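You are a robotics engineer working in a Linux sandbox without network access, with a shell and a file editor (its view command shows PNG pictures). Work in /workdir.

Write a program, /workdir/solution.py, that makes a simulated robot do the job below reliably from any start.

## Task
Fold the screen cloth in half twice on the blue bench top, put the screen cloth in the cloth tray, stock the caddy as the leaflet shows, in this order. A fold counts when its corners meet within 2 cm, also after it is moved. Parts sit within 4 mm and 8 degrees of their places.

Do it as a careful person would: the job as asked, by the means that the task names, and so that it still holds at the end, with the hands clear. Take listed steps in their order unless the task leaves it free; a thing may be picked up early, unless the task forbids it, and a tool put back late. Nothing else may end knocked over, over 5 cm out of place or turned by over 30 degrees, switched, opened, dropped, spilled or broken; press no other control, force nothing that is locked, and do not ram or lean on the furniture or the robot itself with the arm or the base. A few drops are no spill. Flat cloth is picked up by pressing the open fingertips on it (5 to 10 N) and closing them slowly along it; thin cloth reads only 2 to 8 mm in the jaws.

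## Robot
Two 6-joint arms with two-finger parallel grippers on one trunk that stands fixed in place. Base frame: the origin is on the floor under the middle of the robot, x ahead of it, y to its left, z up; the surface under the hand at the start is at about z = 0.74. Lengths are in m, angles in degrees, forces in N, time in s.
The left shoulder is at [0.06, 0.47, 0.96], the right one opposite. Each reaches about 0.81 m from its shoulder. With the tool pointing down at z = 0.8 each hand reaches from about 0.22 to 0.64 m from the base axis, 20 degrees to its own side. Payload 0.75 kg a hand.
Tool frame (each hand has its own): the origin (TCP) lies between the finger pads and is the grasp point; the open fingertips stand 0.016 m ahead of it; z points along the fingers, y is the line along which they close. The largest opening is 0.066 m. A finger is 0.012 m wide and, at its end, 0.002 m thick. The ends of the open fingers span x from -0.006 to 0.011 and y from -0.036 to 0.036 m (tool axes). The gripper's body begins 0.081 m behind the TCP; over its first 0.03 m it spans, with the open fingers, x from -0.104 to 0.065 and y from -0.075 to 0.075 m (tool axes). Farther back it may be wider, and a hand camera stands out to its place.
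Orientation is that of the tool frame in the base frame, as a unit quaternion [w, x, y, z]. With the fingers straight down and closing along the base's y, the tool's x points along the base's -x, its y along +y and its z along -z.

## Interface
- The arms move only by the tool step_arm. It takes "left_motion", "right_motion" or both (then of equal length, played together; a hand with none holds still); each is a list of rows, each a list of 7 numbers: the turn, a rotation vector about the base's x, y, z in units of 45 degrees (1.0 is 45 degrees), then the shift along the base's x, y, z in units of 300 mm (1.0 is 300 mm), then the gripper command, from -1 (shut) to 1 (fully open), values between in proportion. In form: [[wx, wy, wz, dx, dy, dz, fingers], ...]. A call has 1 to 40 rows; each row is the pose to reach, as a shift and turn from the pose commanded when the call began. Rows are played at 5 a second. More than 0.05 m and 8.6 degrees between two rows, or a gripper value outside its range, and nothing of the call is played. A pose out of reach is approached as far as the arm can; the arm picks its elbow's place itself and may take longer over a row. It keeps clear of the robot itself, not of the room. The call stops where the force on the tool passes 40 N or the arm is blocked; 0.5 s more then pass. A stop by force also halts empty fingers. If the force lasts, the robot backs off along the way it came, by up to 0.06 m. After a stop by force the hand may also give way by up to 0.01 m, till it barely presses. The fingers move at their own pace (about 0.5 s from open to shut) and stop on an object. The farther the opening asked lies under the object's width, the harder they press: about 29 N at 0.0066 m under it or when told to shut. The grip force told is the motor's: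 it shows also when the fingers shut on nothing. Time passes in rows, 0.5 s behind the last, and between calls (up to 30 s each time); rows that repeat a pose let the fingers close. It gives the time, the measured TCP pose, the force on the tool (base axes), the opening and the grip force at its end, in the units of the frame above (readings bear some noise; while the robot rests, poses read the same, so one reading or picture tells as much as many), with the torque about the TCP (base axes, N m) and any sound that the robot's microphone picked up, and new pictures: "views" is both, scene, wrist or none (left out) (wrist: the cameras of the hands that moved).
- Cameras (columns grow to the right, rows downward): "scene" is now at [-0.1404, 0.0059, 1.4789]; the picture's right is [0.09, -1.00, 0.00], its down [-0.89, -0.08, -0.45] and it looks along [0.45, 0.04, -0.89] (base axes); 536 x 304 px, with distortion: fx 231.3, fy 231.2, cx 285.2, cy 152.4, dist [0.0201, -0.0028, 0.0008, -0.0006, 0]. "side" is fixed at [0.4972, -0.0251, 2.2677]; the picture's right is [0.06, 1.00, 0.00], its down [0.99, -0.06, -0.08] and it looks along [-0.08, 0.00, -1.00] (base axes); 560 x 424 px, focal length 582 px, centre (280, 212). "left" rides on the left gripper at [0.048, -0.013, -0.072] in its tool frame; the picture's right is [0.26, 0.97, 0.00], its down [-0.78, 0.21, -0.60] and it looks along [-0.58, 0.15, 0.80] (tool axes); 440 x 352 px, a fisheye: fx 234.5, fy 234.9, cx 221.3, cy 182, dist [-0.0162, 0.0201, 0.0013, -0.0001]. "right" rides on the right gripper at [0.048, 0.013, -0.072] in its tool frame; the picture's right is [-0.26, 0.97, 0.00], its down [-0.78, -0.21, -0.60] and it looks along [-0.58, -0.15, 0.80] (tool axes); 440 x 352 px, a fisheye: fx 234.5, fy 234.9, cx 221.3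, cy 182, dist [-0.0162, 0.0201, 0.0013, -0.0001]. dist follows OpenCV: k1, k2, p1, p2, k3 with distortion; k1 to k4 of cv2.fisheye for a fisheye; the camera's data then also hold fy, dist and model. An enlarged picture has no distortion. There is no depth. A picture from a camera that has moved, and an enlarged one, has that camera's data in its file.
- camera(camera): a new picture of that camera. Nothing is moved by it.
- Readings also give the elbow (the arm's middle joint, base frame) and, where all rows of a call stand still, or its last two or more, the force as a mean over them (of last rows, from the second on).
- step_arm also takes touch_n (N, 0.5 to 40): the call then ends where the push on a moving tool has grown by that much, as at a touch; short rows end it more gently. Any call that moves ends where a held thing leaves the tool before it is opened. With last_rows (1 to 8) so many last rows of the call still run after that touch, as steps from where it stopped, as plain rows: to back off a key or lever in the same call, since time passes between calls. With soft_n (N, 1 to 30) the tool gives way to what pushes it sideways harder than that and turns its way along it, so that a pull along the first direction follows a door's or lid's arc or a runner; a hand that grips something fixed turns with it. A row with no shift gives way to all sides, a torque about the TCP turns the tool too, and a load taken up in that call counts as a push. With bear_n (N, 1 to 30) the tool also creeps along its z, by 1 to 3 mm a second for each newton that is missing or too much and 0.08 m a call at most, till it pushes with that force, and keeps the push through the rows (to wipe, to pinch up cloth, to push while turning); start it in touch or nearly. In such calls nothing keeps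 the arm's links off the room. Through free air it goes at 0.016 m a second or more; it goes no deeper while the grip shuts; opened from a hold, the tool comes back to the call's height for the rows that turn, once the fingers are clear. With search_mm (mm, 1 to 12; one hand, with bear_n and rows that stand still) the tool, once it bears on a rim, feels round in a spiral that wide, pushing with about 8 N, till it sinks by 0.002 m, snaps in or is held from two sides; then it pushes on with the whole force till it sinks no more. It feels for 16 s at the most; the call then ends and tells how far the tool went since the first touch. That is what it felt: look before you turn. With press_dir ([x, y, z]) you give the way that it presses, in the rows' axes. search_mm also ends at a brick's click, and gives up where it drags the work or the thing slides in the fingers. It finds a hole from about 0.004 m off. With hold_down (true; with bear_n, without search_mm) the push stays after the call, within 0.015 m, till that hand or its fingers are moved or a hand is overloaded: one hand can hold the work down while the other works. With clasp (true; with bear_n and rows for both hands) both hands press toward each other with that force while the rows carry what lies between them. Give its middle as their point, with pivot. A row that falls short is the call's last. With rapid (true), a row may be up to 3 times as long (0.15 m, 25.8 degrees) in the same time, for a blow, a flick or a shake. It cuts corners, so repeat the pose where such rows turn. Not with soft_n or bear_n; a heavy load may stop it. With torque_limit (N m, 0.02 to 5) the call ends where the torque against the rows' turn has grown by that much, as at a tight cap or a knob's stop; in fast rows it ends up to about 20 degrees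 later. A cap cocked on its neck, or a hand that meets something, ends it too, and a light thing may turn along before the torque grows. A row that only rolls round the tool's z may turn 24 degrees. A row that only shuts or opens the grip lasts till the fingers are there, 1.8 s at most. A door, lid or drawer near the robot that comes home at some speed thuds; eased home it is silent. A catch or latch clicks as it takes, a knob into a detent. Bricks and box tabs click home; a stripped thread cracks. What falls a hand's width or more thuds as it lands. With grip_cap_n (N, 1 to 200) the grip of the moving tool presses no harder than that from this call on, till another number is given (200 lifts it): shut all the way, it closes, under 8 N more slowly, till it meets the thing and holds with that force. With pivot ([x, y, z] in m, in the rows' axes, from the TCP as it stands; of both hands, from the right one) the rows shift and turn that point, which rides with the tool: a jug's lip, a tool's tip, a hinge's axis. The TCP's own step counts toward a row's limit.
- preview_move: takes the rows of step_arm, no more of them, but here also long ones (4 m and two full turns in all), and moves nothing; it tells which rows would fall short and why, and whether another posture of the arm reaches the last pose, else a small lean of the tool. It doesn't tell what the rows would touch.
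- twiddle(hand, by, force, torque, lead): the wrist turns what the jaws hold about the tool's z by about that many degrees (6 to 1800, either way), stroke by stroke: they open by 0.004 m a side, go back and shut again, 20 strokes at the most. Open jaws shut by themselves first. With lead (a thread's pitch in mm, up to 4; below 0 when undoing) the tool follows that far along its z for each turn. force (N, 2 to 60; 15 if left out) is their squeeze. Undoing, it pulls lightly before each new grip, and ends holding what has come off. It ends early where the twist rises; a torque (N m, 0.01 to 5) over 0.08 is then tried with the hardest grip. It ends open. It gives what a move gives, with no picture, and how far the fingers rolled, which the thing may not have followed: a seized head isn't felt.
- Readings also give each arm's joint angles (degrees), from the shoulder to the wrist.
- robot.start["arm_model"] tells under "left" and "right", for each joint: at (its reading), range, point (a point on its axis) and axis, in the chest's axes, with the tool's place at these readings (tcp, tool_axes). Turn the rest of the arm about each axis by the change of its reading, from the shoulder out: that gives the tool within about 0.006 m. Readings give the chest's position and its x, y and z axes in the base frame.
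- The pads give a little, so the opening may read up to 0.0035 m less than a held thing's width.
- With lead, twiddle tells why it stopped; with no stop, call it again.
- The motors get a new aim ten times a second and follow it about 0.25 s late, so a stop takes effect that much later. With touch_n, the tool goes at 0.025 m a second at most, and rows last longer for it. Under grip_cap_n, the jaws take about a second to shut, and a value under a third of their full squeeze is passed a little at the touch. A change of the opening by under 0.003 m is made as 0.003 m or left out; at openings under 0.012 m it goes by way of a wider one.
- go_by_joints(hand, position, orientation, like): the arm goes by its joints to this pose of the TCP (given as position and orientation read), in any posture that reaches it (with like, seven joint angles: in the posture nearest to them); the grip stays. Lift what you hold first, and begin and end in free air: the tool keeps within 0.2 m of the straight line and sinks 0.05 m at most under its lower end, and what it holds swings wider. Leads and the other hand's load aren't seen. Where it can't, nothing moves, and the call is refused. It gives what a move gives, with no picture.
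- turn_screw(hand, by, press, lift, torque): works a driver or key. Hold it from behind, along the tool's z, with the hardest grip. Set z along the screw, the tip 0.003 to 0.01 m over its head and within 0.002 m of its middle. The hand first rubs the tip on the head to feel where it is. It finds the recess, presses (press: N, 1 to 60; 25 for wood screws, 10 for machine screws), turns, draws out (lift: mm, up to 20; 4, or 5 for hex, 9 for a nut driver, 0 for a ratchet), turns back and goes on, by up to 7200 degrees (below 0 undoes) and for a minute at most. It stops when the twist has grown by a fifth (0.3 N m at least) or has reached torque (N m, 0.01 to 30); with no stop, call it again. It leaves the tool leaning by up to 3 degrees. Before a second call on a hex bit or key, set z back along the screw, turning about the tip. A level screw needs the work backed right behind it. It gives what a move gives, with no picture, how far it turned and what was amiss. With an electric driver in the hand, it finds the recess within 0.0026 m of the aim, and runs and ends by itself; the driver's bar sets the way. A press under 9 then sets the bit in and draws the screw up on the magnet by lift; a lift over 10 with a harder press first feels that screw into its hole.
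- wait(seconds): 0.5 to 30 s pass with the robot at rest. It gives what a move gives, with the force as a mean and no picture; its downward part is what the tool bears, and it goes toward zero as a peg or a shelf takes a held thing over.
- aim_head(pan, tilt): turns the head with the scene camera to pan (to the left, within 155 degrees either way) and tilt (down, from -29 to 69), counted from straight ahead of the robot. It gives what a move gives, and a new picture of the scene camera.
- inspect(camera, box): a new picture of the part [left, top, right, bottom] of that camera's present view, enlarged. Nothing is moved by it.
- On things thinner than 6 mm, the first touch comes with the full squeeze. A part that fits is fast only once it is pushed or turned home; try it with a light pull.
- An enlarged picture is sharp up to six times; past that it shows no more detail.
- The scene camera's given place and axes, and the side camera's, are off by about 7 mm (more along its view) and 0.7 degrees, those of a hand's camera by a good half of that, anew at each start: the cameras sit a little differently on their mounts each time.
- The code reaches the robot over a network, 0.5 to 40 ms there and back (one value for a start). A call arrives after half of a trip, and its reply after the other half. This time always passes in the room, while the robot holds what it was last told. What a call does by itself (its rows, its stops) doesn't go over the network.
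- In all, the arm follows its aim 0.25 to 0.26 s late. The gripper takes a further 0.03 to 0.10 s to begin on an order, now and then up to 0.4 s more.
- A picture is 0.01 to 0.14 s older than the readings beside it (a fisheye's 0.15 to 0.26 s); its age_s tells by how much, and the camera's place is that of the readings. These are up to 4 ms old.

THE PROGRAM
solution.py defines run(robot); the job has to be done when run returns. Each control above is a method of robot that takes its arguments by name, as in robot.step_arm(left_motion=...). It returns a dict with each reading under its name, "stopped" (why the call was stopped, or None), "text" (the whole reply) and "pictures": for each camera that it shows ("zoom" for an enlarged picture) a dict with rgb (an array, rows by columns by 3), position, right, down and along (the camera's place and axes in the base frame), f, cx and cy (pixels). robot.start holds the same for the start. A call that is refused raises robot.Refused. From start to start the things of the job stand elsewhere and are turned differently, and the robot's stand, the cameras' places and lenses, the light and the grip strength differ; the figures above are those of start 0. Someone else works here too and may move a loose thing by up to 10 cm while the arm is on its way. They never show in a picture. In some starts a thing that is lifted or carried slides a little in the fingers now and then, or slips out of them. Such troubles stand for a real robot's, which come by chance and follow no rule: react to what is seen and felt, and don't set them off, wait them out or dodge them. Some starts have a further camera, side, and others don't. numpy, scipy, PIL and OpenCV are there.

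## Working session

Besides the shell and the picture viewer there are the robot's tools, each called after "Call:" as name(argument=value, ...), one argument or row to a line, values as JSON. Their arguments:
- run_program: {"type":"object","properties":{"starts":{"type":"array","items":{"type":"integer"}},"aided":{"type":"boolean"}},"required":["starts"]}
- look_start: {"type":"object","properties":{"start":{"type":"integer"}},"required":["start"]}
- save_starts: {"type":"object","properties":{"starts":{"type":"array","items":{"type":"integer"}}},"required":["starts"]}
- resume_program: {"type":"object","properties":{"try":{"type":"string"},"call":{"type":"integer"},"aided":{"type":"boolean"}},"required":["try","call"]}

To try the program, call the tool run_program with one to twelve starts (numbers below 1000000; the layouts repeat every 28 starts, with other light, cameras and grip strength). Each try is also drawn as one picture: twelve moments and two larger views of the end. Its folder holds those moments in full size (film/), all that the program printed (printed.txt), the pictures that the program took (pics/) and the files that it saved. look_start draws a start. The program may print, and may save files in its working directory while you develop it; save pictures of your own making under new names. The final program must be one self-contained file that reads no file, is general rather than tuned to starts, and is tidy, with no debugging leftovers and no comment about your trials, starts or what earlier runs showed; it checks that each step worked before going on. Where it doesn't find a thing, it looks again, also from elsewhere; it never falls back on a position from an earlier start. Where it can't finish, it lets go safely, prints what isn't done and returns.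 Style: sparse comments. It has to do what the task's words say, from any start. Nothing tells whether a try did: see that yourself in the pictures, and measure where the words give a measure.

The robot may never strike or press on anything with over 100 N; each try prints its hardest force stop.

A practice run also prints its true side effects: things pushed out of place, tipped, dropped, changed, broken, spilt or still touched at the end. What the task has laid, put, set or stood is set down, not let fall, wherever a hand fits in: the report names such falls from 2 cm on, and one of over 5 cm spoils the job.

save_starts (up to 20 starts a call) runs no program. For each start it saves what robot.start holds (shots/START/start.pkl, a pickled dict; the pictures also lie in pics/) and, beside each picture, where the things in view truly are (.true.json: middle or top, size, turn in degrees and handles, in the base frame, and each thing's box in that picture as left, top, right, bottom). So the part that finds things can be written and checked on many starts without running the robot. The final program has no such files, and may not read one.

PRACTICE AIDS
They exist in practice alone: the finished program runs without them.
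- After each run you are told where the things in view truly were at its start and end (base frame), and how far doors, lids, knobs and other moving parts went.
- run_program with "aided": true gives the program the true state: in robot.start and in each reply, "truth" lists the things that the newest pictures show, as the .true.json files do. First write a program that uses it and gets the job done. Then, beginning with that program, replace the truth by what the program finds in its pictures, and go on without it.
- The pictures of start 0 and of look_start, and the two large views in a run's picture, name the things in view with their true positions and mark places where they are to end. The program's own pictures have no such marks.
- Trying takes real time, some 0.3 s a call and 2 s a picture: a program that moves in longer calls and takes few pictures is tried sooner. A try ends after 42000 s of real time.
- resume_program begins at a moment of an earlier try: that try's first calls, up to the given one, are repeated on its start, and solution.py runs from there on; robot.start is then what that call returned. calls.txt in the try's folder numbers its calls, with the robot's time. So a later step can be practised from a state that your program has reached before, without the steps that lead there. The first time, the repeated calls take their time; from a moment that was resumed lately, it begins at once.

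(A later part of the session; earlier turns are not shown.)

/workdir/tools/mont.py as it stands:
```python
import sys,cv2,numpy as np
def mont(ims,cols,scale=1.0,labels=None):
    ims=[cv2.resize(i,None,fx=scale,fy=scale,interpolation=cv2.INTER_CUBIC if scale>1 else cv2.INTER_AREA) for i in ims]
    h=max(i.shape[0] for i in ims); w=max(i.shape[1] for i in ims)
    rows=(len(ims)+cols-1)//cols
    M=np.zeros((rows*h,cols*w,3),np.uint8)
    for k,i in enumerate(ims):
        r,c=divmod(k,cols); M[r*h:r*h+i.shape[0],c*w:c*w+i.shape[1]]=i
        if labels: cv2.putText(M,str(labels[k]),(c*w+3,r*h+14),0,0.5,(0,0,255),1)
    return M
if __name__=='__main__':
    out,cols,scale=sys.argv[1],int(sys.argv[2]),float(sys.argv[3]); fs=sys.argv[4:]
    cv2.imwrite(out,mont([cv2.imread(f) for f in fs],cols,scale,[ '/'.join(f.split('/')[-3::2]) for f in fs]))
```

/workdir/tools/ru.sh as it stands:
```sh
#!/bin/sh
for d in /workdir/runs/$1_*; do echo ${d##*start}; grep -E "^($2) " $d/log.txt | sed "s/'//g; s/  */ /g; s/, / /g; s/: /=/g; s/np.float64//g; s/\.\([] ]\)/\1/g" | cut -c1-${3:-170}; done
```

Call:
run_program(
  starts=[29,30,31,35,37,38,43,48,52,54],
  aided=true,
)

```text
start 29: the program ran to its end; ended at 170 s after 96 calls; force stops 0; side effects: none; picture: runs/040_start29/film.png
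truly, at the start (base frame, m): screen cloth middle [0.454, 0.068, 0.741], its own corners [[0.282, 0.191, 0.741], [0.33, -0.103, 0.741], [0.624, -0.05, 0.742], [0.576, 0.234, 0.741]], 100% lying open; blue bench top top [0.585, 0.025, 0.74], turned -90.0 degrees; cloth tray inside top [0.435, 0.36, 0.744], turned -90.0 degrees; cleaning caddy middle [0.59, -0.249, 0.754], turned -90.0 degrees; solvent bottle middle [0.393, -0.485, 0.793], turned -72.0 degrees; screen spray middle [0.276, -0.143, 0.794], turned -8.0 degrees; finger cot tube middle [0.443, -0.179, 0.775], turned 6.0 degrees; air blower middle [0.414, -0.249, 0.794], turned -133.0 degrees; swab tube middle [0.472, -0.348, 0.783], turned 159.0 degrees; lens brush middle [0.32, -0.318, 0.78], turned 58.0 degrees; inspection torch middle [0.305, -0.407, 0.782], turned 4.0 degrees; sticker tub middle [0.323, -0.252, 0.769], turned -159.0 degrees; cloth tray middle [0.435, 0.36, 0.752], turned -90.0 degrees; leaflet middle [0.777, -0.223, 0.873], turned -90.0 degrees
truly, at the end (base frame, m): screen cloth middle [0.428, 0.355, 0.757], its own corners [[0.485, 0.428, 0.762], [0.474, 0.433, 0.764], [0.471, 0.43, 0.772], [0.468, 0.408, 0.752]], 22% lying open; blue bench top top [0.585, 0.025, 0.74], turned -90.0 degrees; cloth tray inside top [0.435, 0.36, 0.744], turned -90.0 degrees; cleaning caddy middle [0.59, -0.249, 0.754], turned -90.0 degrees; solvent bottle middle [0.393, -0.485, 0.793], turned -72.0 degrees; screen spray middle [0.276, -0.143, 0.794], turned -8.0 degrees; finger cot tube middle [0.443, -0.179, 0.775], turned 6.0 degrees; air blower middle [0.414, -0.249, 0.794], turned -133.0 degrees; swab tube middle [0.472, -0.348, 0.783], turned 159.0 degrees; lens brush middle [0.32, -0.318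, 0.78], turned 58.0 degrees; inspection torch middle [0.305, -0.407, 0.782], turned 4.0 degrees; sticker tub middle [0.323, -0.252, 0.769], turned -159.0 degrees; cloth tray middle [0.435, 0.36, 0.752], turned -90.0 degrees; red lead middle [0.392, -0.915, 0.742]

start 30: the program ran to its end; ended at 160 s after 89 calls; force stops 0; side effects: none; picture: runs/040_start30/film.png
truly, at the start (base frame, m): screen cloth middle [0.481, -0.008, 0.741], its own corners [[0.313, 0.12, 0.741], [0.352, -0.175, 0.741], [0.647, -0.131, 0.742], [0.608, 0.155, 0.741]], 100% lying open; blue bench top top [0.585, -0.025, 0.74], turned -90.0 degrees; cloth tray inside top [0.435, 0.31, 0.744], turned -90.0 degrees; cleaning caddy middle [0.577, -0.279, 0.754], turned -90.0 degrees; solvent bottle middle [0.414, -0.362, 0.793], turned -158.0 degrees; screen spray middle [0.302, -0.279, 0.794], turned 130.0 degrees; finger cot tube middle [0.563, -0.492, 0.775], turned -1.0 degrees; air blower middle [0.291, -0.413, 0.794], turned 99.0 degrees; swab tube middle [0.467, -0.485, 0.783], turned -121.0 degrees; lens brush middle [0.429, -0.276, 0.78], turned -69.0 degrees; inspection torch middle [0.362, -0.579, 0.782], turned 43.0 degrees; sticker tub middle [0.374, -0.206, 0.769], turned -63.0 degrees; cloth tray middle [0.435, 0.31, 0.752], turned -90.0 degrees
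truly, at the end (base frame, m): screen cloth middle [0.428, 0.313, 0.751], its own corners [[0.364, 0.392, 0.745], [0.37, 0.388, 0.756], [0.368, 0.379, 0.757], [0.379, 0.392, 0.745]], 26% lying open; blue bench top top [0.585, -0.025, 0.74], turned -90.0 degrees; cloth tray inside top [0.435, 0.31, 0.744], turned -90.0 degrees; cleaning caddy middle [0.577, -0.279, 0.754], turned -90.0 degrees; solvent bottle middle [0.414, -0.362, 0.793], turned -158.0 degrees; screen spray middle [0.302, -0.279, 0.794], turned 130.0 degrees; finger cot tube middle [0.563, -0.492, 0.775], turned -1.0 degrees; air blower middle [0.291, -0.413, 0.794], turned 99.0 degrees; swab tube middle [0.467, -0.485, 0.783], turned -121.0 degrees; lens brush middle [0.429, -0.276, 0.78], turned -69.0 degrees; inspection torch middle [0.362, -0.579, 0.782], turned 43.0 degrees; sticker tub middle [0.374, -0.206, 0.769], turned -63.0 degrees

start 31: the program ran to its end; ended at 167 s after 94 calls; force stops 0; side effects: none; picture: runs/040_start31/film.png
truly, at the start (base frame, m): screen cloth middle [0.457, 0.018, 0.741], its own corners [[0.303, 0.163, 0.741], [0.311, -0.135, 0.741], [0.61, -0.122, 0.742], [0.6, 0.167, 0.741]], 100% lying open; blue bench top top [0.585, -0.025, 0.74], turned -90.0 degrees; cloth tray inside top [0.435, 0.31, 0.744], turned -90.0 degrees; cleaning caddy middle [0.546, -0.325, 0.754], turned -91.0 degrees; solvent bottle middle [0.39, -0.497, 0.793], turned -140.0 degrees; screen spray middle [0.364, -0.224, 0.794], turned -172.0 degrees; finger cot tube middle [0.261, -0.328, 0.775], turned -76.0 degrees; air blower middle [0.297, -0.207, 0.794], turned 120.0 degrees; swab tube middle [0.43, -0.283, 0.783], turned -7.0 degrees; lens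 brush middle [0.446, -0.42, 0.78], turned -14.0 degrees; inspection torch middle [0.323, -0.293, 0.782], turned -31.0 degrees; sticker tub middle [0.348, -0.408, 0.769], turned 25.0 degrees; cloth tray middle [0.435, 0.31, 0.752], turned -90.0 degrees
truly, at the end (base frame, m): screen cloth middle [0.43, 0.312, 0.752], its own corners [[0.512, 0.34, 0.757], [0.513, 0.37, 0.751], [0.499, 0.38, 0.754], [0.504, 0.33, 0.746]], 26% lying open; blue bench top top [0.585, -0.025, 0.74], turned -90.0 degrees; cloth tray inside top [0.435, 0.31, 0.744], turned -90.0 degrees; cleaning caddy middle [0.546, -0.325, 0.754], turned -91.0 degrees; solvent bottle middle [0.39, -0.497, 0.793], turned -140.0 degrees; screen spray middle [0.364, -0.224, 0.794], turned -172.0 degrees; finger cot tube middle [0.261, -0.328, 0.775], turned -76.0 degrees; air blower middle [0.297, -0.207, 0.794], turned 120.0 degrees; swab tube middle [0.43, -0.283, 0.783], turned -7.0 degrees; lens brush middle [0.446, -0.42, 0.78], turned -14.0 degrees; inspection torch middle [0.323, -0.293, 0.782], turned -31.0 degrees; sticker tub middle [0.348, -0.408, 0.769], turned 25.0 degrees

start 35: the program ran to its end; ended at 134 s after 68 calls; force stops 0; side effects: none; picture: runs/040_start35/film.png
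truly, at the start (base frame, m): screen cloth middle [0.418, 0.014, 0.741], its own corners [[0.25, 0.142, 0.741], [0.289, -0.153, 0.741], [0.584, -0.109, 0.742], [0.545, 0.177, 0.741]], 100% lying open; blue bench top top [0.535, -0.025, 0.74], turned -90.0 degrees; cloth tray inside top [0.385, 0.31, 0.744], turned -90.0 degrees; cleaning caddy middle [0.491, -0.402, 0.754], turned -100.0 degrees; solvent bottle middle [0.251, -0.336, 0.793], turned -157.0 degrees; screen spray middle [0.341, -0.402, 0.794], turned 72.0 degrees; finger cot tube middle [0.331, -0.223, 0.775], turned -139.0 degrees; air blower middle [0.351, -0.326, 0.794], turned -103.0 degrees; swab tube middle [0.206, -0.4, 0.783], turned 161.0 degrees; lens brush middle [0.498, -0.223, 0.78], turned -71.0 degrees; inspection torch middle [0.243, -0.488, 0.782], turned -122.0 degrees; sticker tub middle [0.27, -0.187, 0.769], turned 3.0 degrees; cloth tray middle [0.385, 0.31, 0.752], turned -90.0 degrees
truly, at the end (base frame, m): screen cloth middle [0.458, 0.104, 0.747], its own corners [[0.527, 0.183, 0.741], [0.514, 0.172, 0.766], [0.502, 0.17, 0.747], [0.542, 0.15, 0.742]], 28% lying open; blue bench top top [0.535, -0.025, 0.74], turned -90.0 degrees; cloth tray inside top [0.385, 0.31, 0.744], turned -90.0 degrees; cleaning caddy middle [0.491, -0.402, 0.754], turned -100.0 degrees; solvent bottle middle [0.251, -0.336, 0.793], turned -157.0 degrees; screen spray middle [0.341, -0.402, 0.794], turned 72.0 degrees; finger cot tube middle [0.331, -0.223, 0.775], turned -139.0 degrees; air blower middle [0.351, -0.326, 0.794], turned -103.0 degrees; swab tube middle [0.206, -0.4, 0.783], turned 161.0 degrees; lens brush middle [0.498, -0.223, 0.78], turned -71.0 degrees; inspection torch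 middle [0.243, -0.488, 0.782], turned -122.0 degrees; sticker tub middle [0.27, -0.187, 0.769], turned 3.0 degrees; cloth tray middle [0.385, 0.31, 0.752], turned -90.0 degrees; pack of surface wipes middle [0.805, 0.175, 0.766], turned -93.0 degrees; box of nitrile gloves middle [0.795, 0.445, 0.773], turned -88.0 degrees

start 37: the program ran to its end; ended at 170 s after 94 calls; force stops 0; side effects: none; picture: runs/040_start37/film.png
truly, at the start (base frame, m): screen cloth middle [0.484, 0.059, 0.741], its own corners [[0.342, 0.216, 0.741], [0.327, -0.082, 0.741], [0.625, -0.092, 0.742], [0.638, 0.196, 0.741]], 100% lying open; blue bench top top [0.585, 0.025, 0.74], turned -90.0 degrees; cloth tray inside top [0.435, 0.36, 0.744], turned -90.0 degrees; cleaning caddy middle [0.507, -0.409, 0.754], turned -89.0 degrees; solvent bottle middle [0.352, -0.357, 0.793], turned -1.0 degrees; screen spray middle [0.339, -0.222, 0.794], turned 50.0 degrees; finger cot tube middle [0.291, -0.343, 0.775], turned -10.0 degrees; air blower middle [0.602, -0.226, 0.794], turned 103.0 degrees; swab tube middle [0.274, -0.485, 0.783], turned -42.0 degrees; lens brush middle [0.284, -0.113, 0.78], turned 97.0 degrees; inspection torch middle [0.351, -0.512, 0.782], turned 6.0 degrees; sticker tub middle [0.36, -0.142, 0.769], turned -89.0 degrees; leaflet middle [0.771, -0.227, 0.873], turned -97.0 degrees
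truly, at the end (base frame, m): screen cloth middle [0.433, 0.369, 0.75], its own corners [[0.511, 0.425, 0.746], [0.507, 0.432, 0.756], [0.496, 0.431, 0.769], [0.505, 0.427, 0.745]], 25% lying open; blue bench top top [0.585, 0.025, 0.74], turned -90.0 degrees; cloth tray inside top [0.435, 0.36, 0.744], turned -90.0 degrees; cleaning caddy middle [0.507, -0.409, 0.754], turned -89.0 degrees; solvent bottle middle [0.352, -0.357, 0.793], turned -1.0 degrees; screen spray middle [0.339, -0.222, 0.794], turned 50.0 degrees; finger cot tube middle [0.291, -0.343, 0.775], turned -10.0 degrees; air blower middle [0.602, -0.226, 0.794], turned 103.0 degrees; swab tube middle [0.274, -0.485, 0.783], turned -42.0 degrees; lens brush middle [0.284, -0.113, 0.78], turned 97.0 degrees; inspection torch middle [0.351, -0.512, 0.782], turned 6.0 degrees; sticker tub middle [0.36, -0.142, 0.769], turned -89.0 degrees; cloth tray middle [0.435, 0.36, 0.752], turned -90.0 degrees; red lead middle [0.392, -0.915, 0.742]

start 38: the program ran to its end; ended at 163 s after 94 calls; force stops 0; side effects: none; picture: runs/040_start38/film.png
truly, at the start (base frame, m): screen cloth middle [0.427, 0.119, 0.741], its own corners [[0.254, 0.241, 0.741], [0.304, -0.053, 0.741], [0.598, 0.002, 0.742], [0.547, 0.286, 0.741]], 100% lying open; blue bench top top [0.585, 0.075, 0.74], turned -90.0 degrees; cloth tray inside top [0.435, 0.41, 0.744], turned -90.0 degrees; cleaning caddy middle [0.546, -0.3, 0.754], turned 111.0 degrees; solvent bottle middle [0.306, -0.212, 0.793], turned 126.0 degrees; screen spray middle [0.442, -0.128, 0.794], turned 157.0 degrees; finger cot tube middle [0.386, -0.201, 0.775], turned 99.0 degrees; air blower middle [0.305, -0.397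, 0.794], turned 1.0 degrees; swab tube middle [0.361, -0.3, 0.783], turned -80.0 degrees; lens brush middle [0.324, -0.114, 0.78], turned -101.0 degrees; inspection torch middle [0.319, -0.469, 0.782], turned -78.0 degrees; sticker tub middle [0.269, -0.044, 0.769], turned -130.0 degrees
truly, at the end (base frame, m): screen cloth middle [0.43, 0.406, 0.75], its own corners [[0.375, 0.485, 0.745], [0.362, 0.481, 0.756], [0.364, 0.473, 0.762], [0.366, 0.471, 0.745]], 25% lying open; blue bench top top [0.585, 0.075, 0.74], turned -90.0 degrees; cloth tray inside top [0.435, 0.41, 0.744], turned -90.0 degrees; cleaning caddy middle [0.546, -0.3, 0.754], turned 111.0 degrees; solvent bottle middle [0.306, -0.212, 0.793], turned 126.0 degrees; screen spray middle [0.442, -0.128, 0.794], turned 157.0 degrees; finger cot tube middle [0.386, -0.201, 0.775], turned 99.0 degrees; air blower middle [0.305, -0.397, 0.794], turned 1.0 degrees; swab tube middle [0.361, -0.3, 0.783], turned -80.0 degrees; lens brush middle [0.324, -0.114, 0.78], turned -101.0 degrees; inspection torch middle [0.319, -0.469, 0.782], turned -78.0 degrees; sticker tub middle [0.269, -0.044, 0.769], turned -130.0 degrees; cloth tray middle [0.435, 0.41, 0.752], turned -90.0 degrees; red lead middle [0.392, -0.865, 0.742]; red power plug middle [0.54, -0.83, 0.745], turned -90.0 degrees

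start 43: the program ran to its end; ended at 170 s after 95 calls; force stops 0; side effects: none; picture: runs/040_start43/film.png
truly, at the start (base frame, m): screen cloth middle [0.467, 0.057, 0.741], its own corners [[0.309, 0.198, 0.741], [0.325, -0.099, 0.741], [0.623, -0.078, 0.742], [0.606, 0.21, 0.741]], 100% lying open; blue bench top top [0.585, 0.025, 0.74], turned -90.0 degrees; cloth tray inside top [0.435, 0.36, 0.744], turned -90.0 degrees; cleaning caddy middle [0.585, -0.282, 0.754], turned -89.0 degrees; solvent bottle middle [0.546, -0.467, 0.793], turned 120.0 degrees; screen spray middle [0.347, -0.14, 0.794], turned -118.0 degrees; finger cot tube middle [0.433, -0.196, 0.775], turned -109.0 degrees; air blower middle [0.339, -0.456, 0.794], turned -77.0 degrees; swab tube middle [0.383, -0.323, 0.783], turned 75.0 degrees; lens brush middle [0.282, -0.281, 0.78], turned -89.0 degrees; inspection torch middle [0.331, -0.317, 0.782], turned 164.0 degrees; sticker tub middle [0.282, -0.205, 0.769], turned 43.0 degrees
truly, at the end (base frame, m): screen cloth middle [0.431, 0.36, 0.751], its own corners [[0.5, 0.434, 0.745], [0.501, 0.431, 0.752], [0.49, 0.429, 0.763], [0.5, 0.416, 0.745]], 25% lying open; blue bench top top [0.585, 0.025, 0.74], turned -90.0 degrees; cloth tray inside top [0.435, 0.36, 0.744], turned -90.0 degrees; cleaning caddy middle [0.585, -0.282, 0.754], turned -89.0 degrees; solvent bottle middle [0.546, -0.467, 0.793], turned 120.0 degrees; screen spray middle [0.347, -0.14, 0.794], turned -118.0 degrees; finger cot tube middle [0.433, -0.196, 0.775], turned -109.0 degrees; air blower middle [0.339, -0.456, 0.794], turned -77.0 degrees; swab tube middle [0.383, -0.323, 0.783], turned 75.0 degrees; lens brush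 middle [0.282, -0.281, 0.78], turned -89.0 degrees; inspection torch middle [0.331, -0.317, 0.782], turned 164.0 degrees; sticker tub middle [0.282, -0.205, 0.769], turned 43.0 degrees; cloth tray middle [0.435, 0.36, 0.752], turned -90.0 degrees; red lead middle [0.392, -0.915, 0.742]

start 48: the program ran to its end; ended at 163 s after 94 calls; force stops 1, the hardest at 50 N; side effects: none; picture: runs/040_start48/film.png
truly, at the start (base frame, m): screen cloth middle [0.37, 0.07, 0.741], its own corners [[0.224, 0.223, 0.741], [0.217, -0.075, 0.741], [0.515, -0.077, 0.742], [0.52, 0.211, 0.741]], 100% lying open; blue bench top top [0.535, 0.025, 0.74], turned -90.0 degrees; cloth tray inside top [0.385, 0.36, 0.744], turned -90.0 degrees; cleaning caddy middle [0.467, -0.262, 0.754], turned 93.0 degrees; solvent bottle middle [0.257, -0.424, 0.793], turned 174.0 degrees; screen spray middle [0.313, -0.149, 0.794], turned 85.0 degrees; finger cot tube middle [0.232, -0.357, 0.775], turned 167.0 degrees; air blower middle [0.338, -0.209, 0.794], turned -83.0 degrees; swab tube middle [0.231, -0.295, 0.783], turned 140.0 degrees; lens brush middle [0.286, -0.298, 0.78], turned 160.0 degrees; inspection torch middle [0.346, -0.378, 0.782], turned -127.0 degrees; sticker tub middle [0.342, -0.321, 0.769], turned -13.0 degrees; leaflet middle [0.695, -0.257, 0.873], turned -85.0 degrees; cloth tray middle [0.385, 0.36, 0.752], turned -90.0 degrees
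truly, at the end (base frame, m): screen cloth middle [0.383, 0.358, 0.749], its own corners [[0.317, 0.428, 0.745], [0.31, 0.423, 0.755], [0.31, 0.417, 0.759], [0.309, 0.411, 0.745]], 26% lying open; blue bench top top [0.535, 0.025, 0.74], turned -90.0 degrees; cloth tray inside top [0.385, 0.36, 0.744], turned -90.0 degrees; cleaning caddy middle [0.467, -0.262, 0.754], turned 93.0 degrees; solvent bottle middle [0.257, -0.424, 0.793], turned 174.0 degrees; screen spray middle [0.313, -0.149, 0.794], turned 85.0 degrees; finger cot tube middle [0.232, -0.357, 0.775], turned 167.0 degrees; air blower middle [0.338, -0.209, 0.794], turned -83.0 degrees; swab tube middle [0.231, -0.295, 0.783], turned 140.0 degrees; lens brush middle [0.286, -0.298, 0.78], turned 160.0 degrees; inspection torch middle [0.346, -0.378, 0.782], turned -127.0 degrees; sticker tub middle [0.342, -0.321, 0.769], turned -13.0 degrees; cloth tray middle [0.385, 0.36, 0.752], turned -90.0 degrees; red lead middle [0.342, -0.915, 0.742]; red power plug middle [0.49, -0.88, 0.745], turned -90.0 degrees

start 52: the program ran to its end; ended at 92 s after 41 calls; force stops 0; side effects: cs cloth is still touched; picture: runs/040_start52/film.png
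truly, at the start (base frame, m): screen cloth middle [0.418, 0.116, 0.741], its own corners [[0.252, 0.246, 0.741], [0.287, -0.049, 0.741], [0.583, -0.01, 0.742], [0.547, 0.277, 0.741]], 100% lying open; blue bench top top [0.585, 0.075, 0.74], turned -90.0 degrees; cloth tray inside top [0.435, 0.41, 0.744], turned -90.0 degrees; cleaning caddy middle [0.517, -0.223, 0.754], turned -94.0 degrees; solvent bottle middle [0.41, -0.301, 0.793], turned -176.0 degrees; screen spray middle [0.412, -0.143, 0.794], turned -85.0 degrees; finger cot tube middle [0.569, -0.433, 0.775], turned 115.0 degrees; air blower middle [0.313, -0.419, 0.794], turned 12.0 degrees; swab tube middle [0.369, -0.078, 0.783], turned -89.0 degrees; lens brush middle [0.303, -0.341, 0.78], turned 135.0 degrees; inspection torch middle [0.428, -0.394, 0.782], turned -139.0 degrees; sticker tub middle [0.309, -0.232, 0.769], turned 37.0 degrees
truly, at the end (base frame, m): screen cloth middle [0.344, -0.593, 0.898], its own corners [[0.382, -0.565, 0.746], [0.275, -0.582, 0.913], [0.277, -0.592, 0.914], [0.374, -0.555, 0.751]], 13% lying open; blue bench top top [0.585, 0.075, 0.74], turned -90.0 degrees; cloth tray inside top [0.435, 0.41, 0.744], turned -90.0 degrees; cleaning caddy middle [0.517, -0.223, 0.754], turned -94.0 degrees; solvent bottle middle [0.41, -0.301, 0.793], turned -176.0 degrees; screen spray middle [0.412, -0.143, 0.794], turned -85.0 degrees; finger cot tube middle [0.569, -0.433, 0.775], turned 115.0 degrees; air blower middle [0.313, -0.419, 0.794], turned 12.0 degrees; swab tube middle [0.364, -0.133, 0.753], turned 169.0 degrees; lens brush middle [0.303, -0.341, 0.78], turned 135.0 degrees; inspection torch middle [0.428, -0.394, 0.782], turned -139.0 degrees; sticker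 tub middle [0.313, -0.243, 0.769], turned -5.0 degrees; cloth tray middle [0.435, 0.41, 0.752], turned -90.0 degrees; red lead middle [0.392, -0.865, 0.742]; red power plug middle [0.54, -0.83, 0.745], turned -90.0 degrees

start 54: the program ran to its end; ended at 161 s after 91 calls; force stops 0; side effects: none; picture: runs/040_start54/film.png
truly, at the start (base frame, m): screen cloth middle [0.482, 0.06, 0.741], its own corners [[0.323, 0.198, 0.741], [0.343, -0.098, 0.741], [0.64, -0.073, 0.742], [0.619, 0.214, 0.741]], 100% lying open; blue bench top top [0.635, 0.025, 0.74], turned -90.0 degrees; cloth tray inside top [0.485, 0.36, 0.744], turned -90.0 degrees; cleaning caddy middle [0.604, -0.38, 0.754], turned 75.0 degrees; solvent bottle middle [0.412, -0.305, 0.793], turned 83.0 degrees; screen spray middle [0.472, -0.381, 0.794], turned 127.0 degrees; finger cot tube middle [0.458, -0.194, 0.775], turned 31.0 degrees; air blower middle [0.422, -0.475, 0.794], turned -167.0 degrees; swab tube middle [0.301, -0.421, 0.783], turned -62.0 degrees; lens brush middle [0.645, -0.109, 0.78], turned 153.0 degrees; inspection torch middle [0.476, -0.254, 0.782], turned -149.0 degrees; sticker tub middle [0.372, -0.154, 0.769], turned 71.0 degrees; cloth tray middle [0.485, 0.36, 0.752], turned -90.0 degrees
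truly, at the end (base frame, m): screen cloth middle [0.486, 0.362, 0.753], its own corners [[0.418, 0.428, 0.745], [0.411, 0.426, 0.756], [0.411, 0.417, 0.761], [0.427, 0.414, 0.745]], 24% lying open; blue bench top top [0.635, 0.025, 0.74], turned -90.0 degrees; cloth tray inside top [0.485, 0.36, 0.744], turned -90.0 degrees; cleaning caddy middle [0.604, -0.38, 0.754], turned 75.0 degrees; solvent bottle middle [0.412, -0.305, 0.793], turned 83.0 degrees; screen spray middle [0.472, -0.381, 0.794], turned 127.0 degrees; finger cot tube middle [0.458, -0.194, 0.775], turned 31.0 degrees; air blower middle [0.422, -0.475, 0.794], turned -167.0 degrees; swab tube middle [0.301, -0.421, 0.783], turned -62.0 degrees; lens brush middle [0.645, -0.109, 0.78], turned 153.0 degrees; inspection torch middle [0.476, -0.254, 0.782], turned -149.0 degrees; sticker tub middle [0.372, -0.154, 0.769], turned 71.0 degrees
```

```bash
cd /workdir; tools/ru.sh 040 'T|STOP|SHORT' 130
```

```text
29
T plan [0.41 0.1 ] -3 20
T f1 (3 4 2) (1 0 2) (142 74) (-155 70)
T lay -20.0 2.0
T land (4 6 0 4) 3.0
T take 0.0049 0.0046 (0 -2 -4) drawn 27 (-18 6 0) (1 5 1)
T held (2 5 2) (-53 -1 14) (-53 -3 9) max 56 top 32 0.0049 (-1 -0 0)
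T f2 sweep 8 z 9 inc 32 (3 4 2) (-14 2 17) (-22 -0 19) max 30 top 20
T wait (3 4 2) (-14 2 17) (-22 -0 19) max 30 top 20
T edge (2 14 1) -2.8
T down (12 -13 17) (-24 29 35) (-38 19 38) max 63 top 55
T tray hang 0.0106 0.0038 0.0034 (17 20 21) (6 25 23) (3 22 31) max 30 top 39 (33 48 11)
30
T plan [0.41 0.1 ] -3 20
T f1 (-1 25 -1) (-3 1 2) (157 44) (-140 73)
T lay -20.0 2.0
T land (4 1 0 5) 3.0
T take 0.0037 0.0033 (3 -1 -4) drawn 27 (-11 6 0) (-4 25 -1)
T held (-5 26 0) (-55 8 12) (-51 7 7) max 56 top 32 0.0034 (-1 1 0)
T f2 sweep 8 z 11 inc 31 (-5 25 0) (-16 13 16) (-24 13 16) max 31 top 30
T wait (-5 25 0) (-16 13 16) (-24 13 16) max 31 top 30
T edge (-5 7 4) -2.9
T down (13 16 22) (9 18 39) (-34 38 78) max 79 top 79
T tray turn 0.005 0.005 0.0046 (0 15 4) (-4 9 15) (-13 11 16) max 21 top 30 (82 56 4)
31
T plan [0.41 0.09] -5 20
T f1 (5 11 0) (3 9 2) (148 50) (-150 62)
T lay -22.0 3.0
T land (4 1 0 4) 3.1
T take 0.0048 0.0048 (8 -5 -5) drawn 25 (-12 4 0) (1 13 0)
T held (1 11 1) (-61 5 15) (-51 -1 10) max 64 top 31 0.0048 (-1 1 1)
T f2 sweep 25 z 11 inc 31 (1 12 1) (11 15 15) (-7 13 15) max 24 top 30
T wait (1 12 1) (11 15 15) (-7 13 15) max 24 top 30
T edge (11 5 4) -3.0
T down (-8 18 30) (-18 28 54) (-42 42 58) max 80 top 59
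T tray hang 0.0044 0.0044 0.0044 (8 10 16) (9 40 10) (-5 50 13) max 51 top 33 (69 20 5)
35
T plan [0.41 0.09] -5 20
T f1 (-4 20 -1) (-3 4 1) (145 61) (-155 65)
T lay -22.0 3.0
T land (3 2 5 4) 2.9
T take 0.0031 0.0031 (-7 -5 -9) drawn 25 (-14 6 0) (-18 31 -1)
T held (-18 32 0) (-58 13 16) (-66 10 12) max 68 top 35 0.0031 (-1 -0 0)
T f2 sweep 8 z 12 inc 30 (-18 32 0) (-30 20 25) (-42 17 6) max 45 top 47
T wait (-18 32 0) (-30 20 25) (-42 17 6) max 45 top 47
37
T plan [0.43 0.13] 10 20
T f1 (5 11 0) (3 4 2) (148 51) (-149 67)
T lay -19.0 1.0
T land (4 1 4 3) 2.8
T take 0.0056 0.0053 (7 1 -6) drawn 69 (-57 13 0) (0 12 0)
T held (-1 12 0) (-58 5 16) (-51 6 11) max 60 top 29 0.0053 (0 0 0)
T f2 sweep 25 z 15 inc 49 (0 12 0) (-10 11 16) (-16 7 19) max 26 top 20
T wait (0 12 0) (-10 11 16) (-16 7 19) max 26 top 20
T edge (4 6 1) -2.9
T down (11 -2 33) (10 -1 43) (-12 4 65) max 40 top 66
T tray hang 0.0073 0.0069 0.006 (6 -2 5) (2 5 15) (-9 4 28) max 28 top 41 (70 67 4)
38
T plan [0.44 0.13] 12 20
T f1 (4 5 2) (5 2 2) (139 75) (-160 68)
T lay -20.0 2.0
T land (7 -0 8 3) 2.5
T take 0.0058 0.005 (8 2 -5) drawn 75 (-70 18 0) (1 6 1)
T held (1 6 1) (-62 2 17) (-55 3 12) max 65 top 32 0.005 (0 0 0)
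SHORT call 66 f reach approached as far as the arm can=row 5 (row 5=joint 2 at its end (1 is at the shoulder); short by 0.012 m an
T f2 sweep 25 z 14 inc 49 (1 6 1) (-11 10 14) (-19 8 17) max 27 top 18
T wait (1 6 1) (-11 10 14) (-19 8 17) max 27 top 18
T edge (5 5 3) -2.9
T down (7 -2 38) (-6 8 62) (-18 10 66) max 39 top 67
T tray turn 0.0065 0.0061 0.005 (14 -9 4) (10 4 15) (2 2 21) max 24 top 33 (61 69 4)
43
T plan [0.42 0.12] 5 20
STOP call 32 stopped in row 2 (right hand)=the held thing left the tool; the commanded pose is now the measured one
T f1 (2 22 0) (1 2 2) (147 55) (-151 67)
T lay -19.0 1.0
T land (4 3 0 5) 3.0
T take 0.0054 0.0054 (2 -0 -4) drawn 47 (-40 15 1) (-8 25 -1)
T held (-8 25 0) (-58 12 16) (-55 13 12) max 61 top 31 0.0054 (0 0 0)
T f2 sweep 25 z 10 inc 43 (-7 22 0) (-6 12 16) (-13 8 19) max 24 top 26
T wait (-7 22 0) (-6 12 16) (-13 8 19) max 24 top 26
T edge (11 8 4) -2.7
T down (10 20 27) (7 15 39) (-18 22 59) max 47 top 60
T tray hang 0.0092 0.0075 0.0051 (0 18 4) (1 15 11) (-10 13 22) max 24 top 34 (65 56 4)
48
T plan [0.41 0.1 ] -3 20
STOP call 30 stopped in row 5 (left hand)=the held thing left the tool; the commanded pose is now the measured one
T f1 (2 5 1) (2 1 2) (144 74) (-155 69)
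T lay -20.0 2.0
T land (4 3 0 5) 3.0
STOP call 52 stopped in row 2 (left hand)=the force on the tool passed its limit at 50 N (the readings are from after the stop); t
T take 0.0051 0.0051 (-0 1 -2) drawn 27 (-33 15 0) (-0 6 1)
T held (-0 6 1) (-57 -3 8) (-57 -2 7) max 58 top 24 0.0051 (-1 1 0)
T f2 sweep 8 z 9 inc 32 (6 5 2) (-0 2 18) (-7 3 21) max 23 top 22
T wait (6 5 2) (-0 2 18) (-7 3 21) max 23 top 22
T edge (2 7 3) -2.8
T down (5 -1 29) (1 8 46) (-7 10 55) max 50 top 63
T tray turn 0.0082 0.0066 0.0055 (17 -8 4) (12 -1 14) (6 -1 18) max 19 top 32 (51 76 4)
52
T plan [0.41 0.11] 0 20
T f1 (-1 28 -1) (-3 0 2) (141 52) (-154 69)
T lay -19.0 1.0
54
T plan [0.46 0.13] 10 18
T f1 (2 8 1) (1 2 2) (136 76) (-162 65)
T lay -22.0 5.0
T land (4 3 0 3) 3.2
T take 0.005 0.005 (4 0 -4) drawn 90 (-79 7 0) (1 7 1)
T held (0 7 1) (-57 2 12) (-53 2 10) max 58 top 29 0.005 (0 0 0)
T f2 sweep 25 z 13 inc 50 (2 6 2) (-2 10 15) (-7 5 18) max 20 top 20
T wait (2 6 2) (-2 10 15) (-7 5 18) max 20 top 20
T edge (9 6 3) -2.7
T down (-14 3 48) (-37 6 69) (-48 15 59) max 69 top 70
T tray turn 0.004 0.004 0.0036 (14 9 4) (12 16 15) (3 16 20) max 23 top 35 (54 58 4)
```

```bash
cd /workdir; python3 tools/mont.py v/m.png 3 0.9 $(for s in 30 35 43 52 29 31; do echo runs/040_start$s/s_c.png; done) $(for s in 37 48 54; do echo runs/040_start$s/s_{g,i,j}.png; done)
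```

```text
(no output)
```

View /workdir/v/m.png

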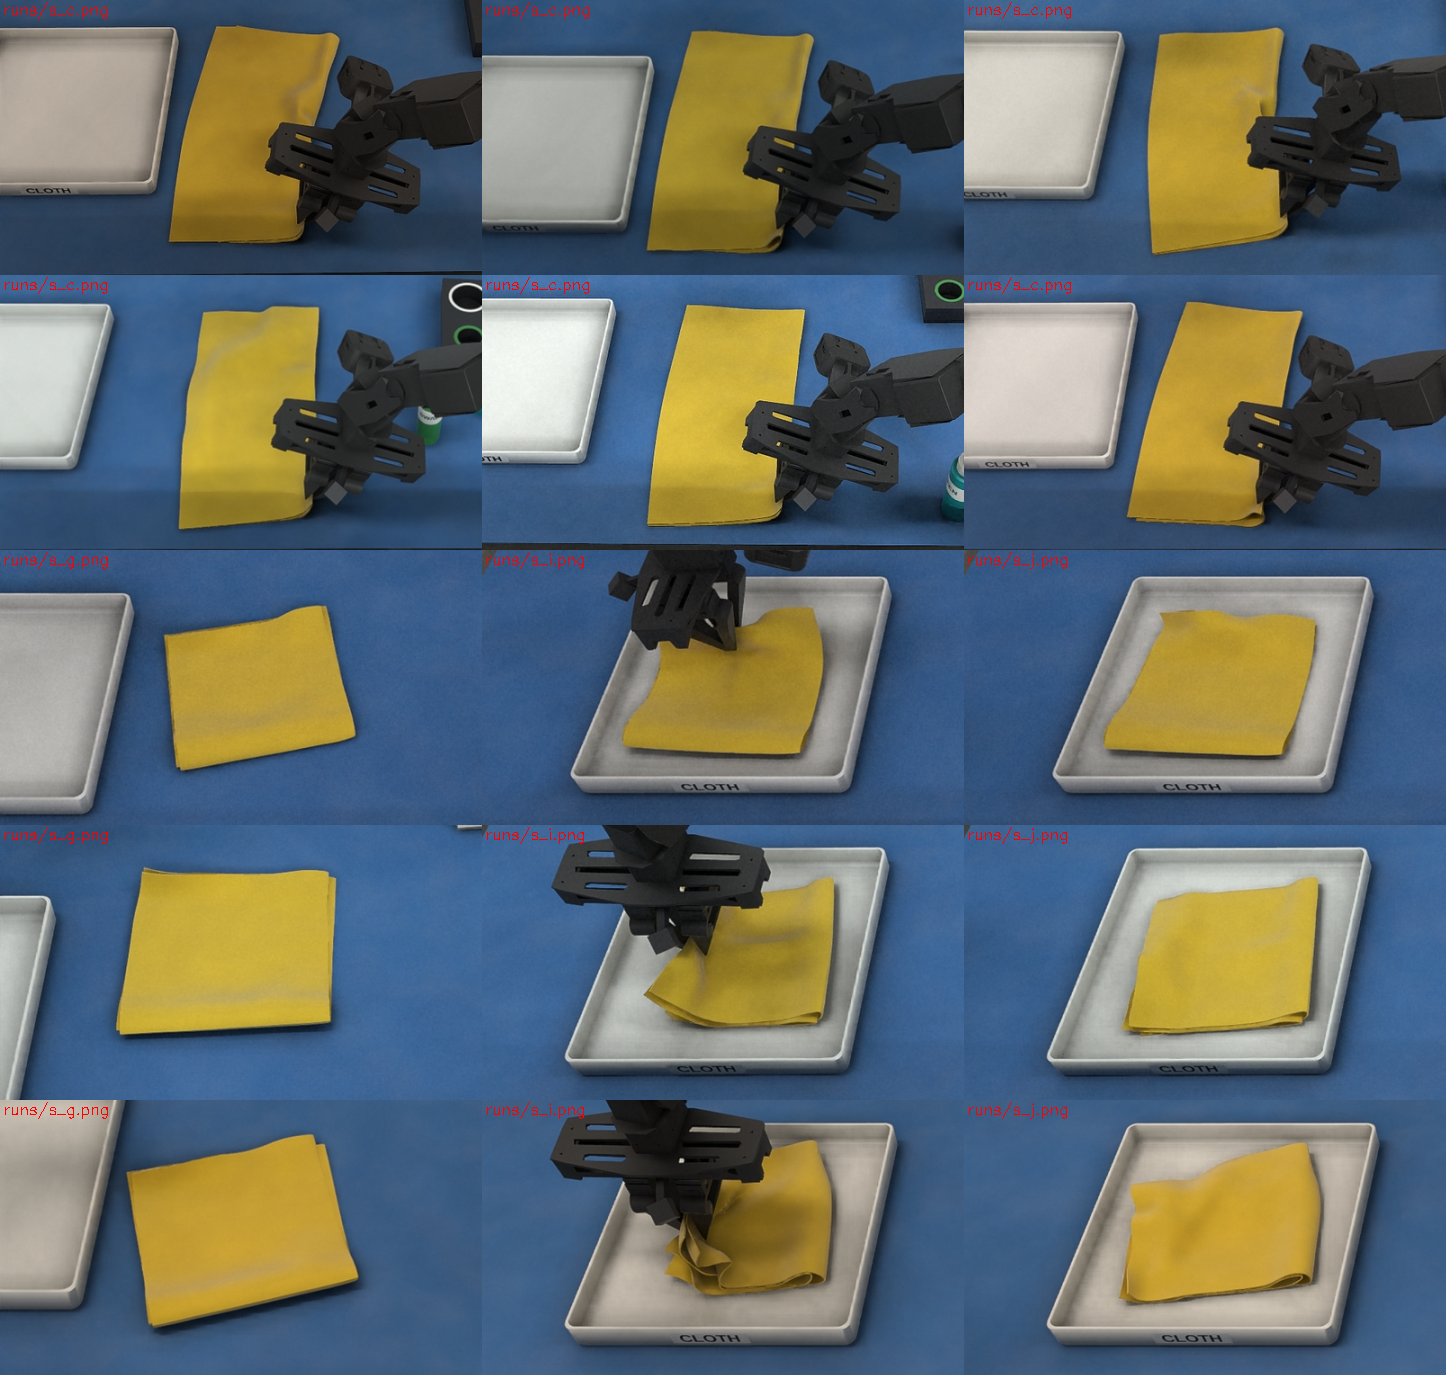

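```bash
cd /workdir && python3 tools/mont.py v/m.png 4 0.8 $(for s in 37 48 54; do echo runs/040_start$s/s_{k5,k6,h3,k7}.png; done)
```

```text
(no output)
```

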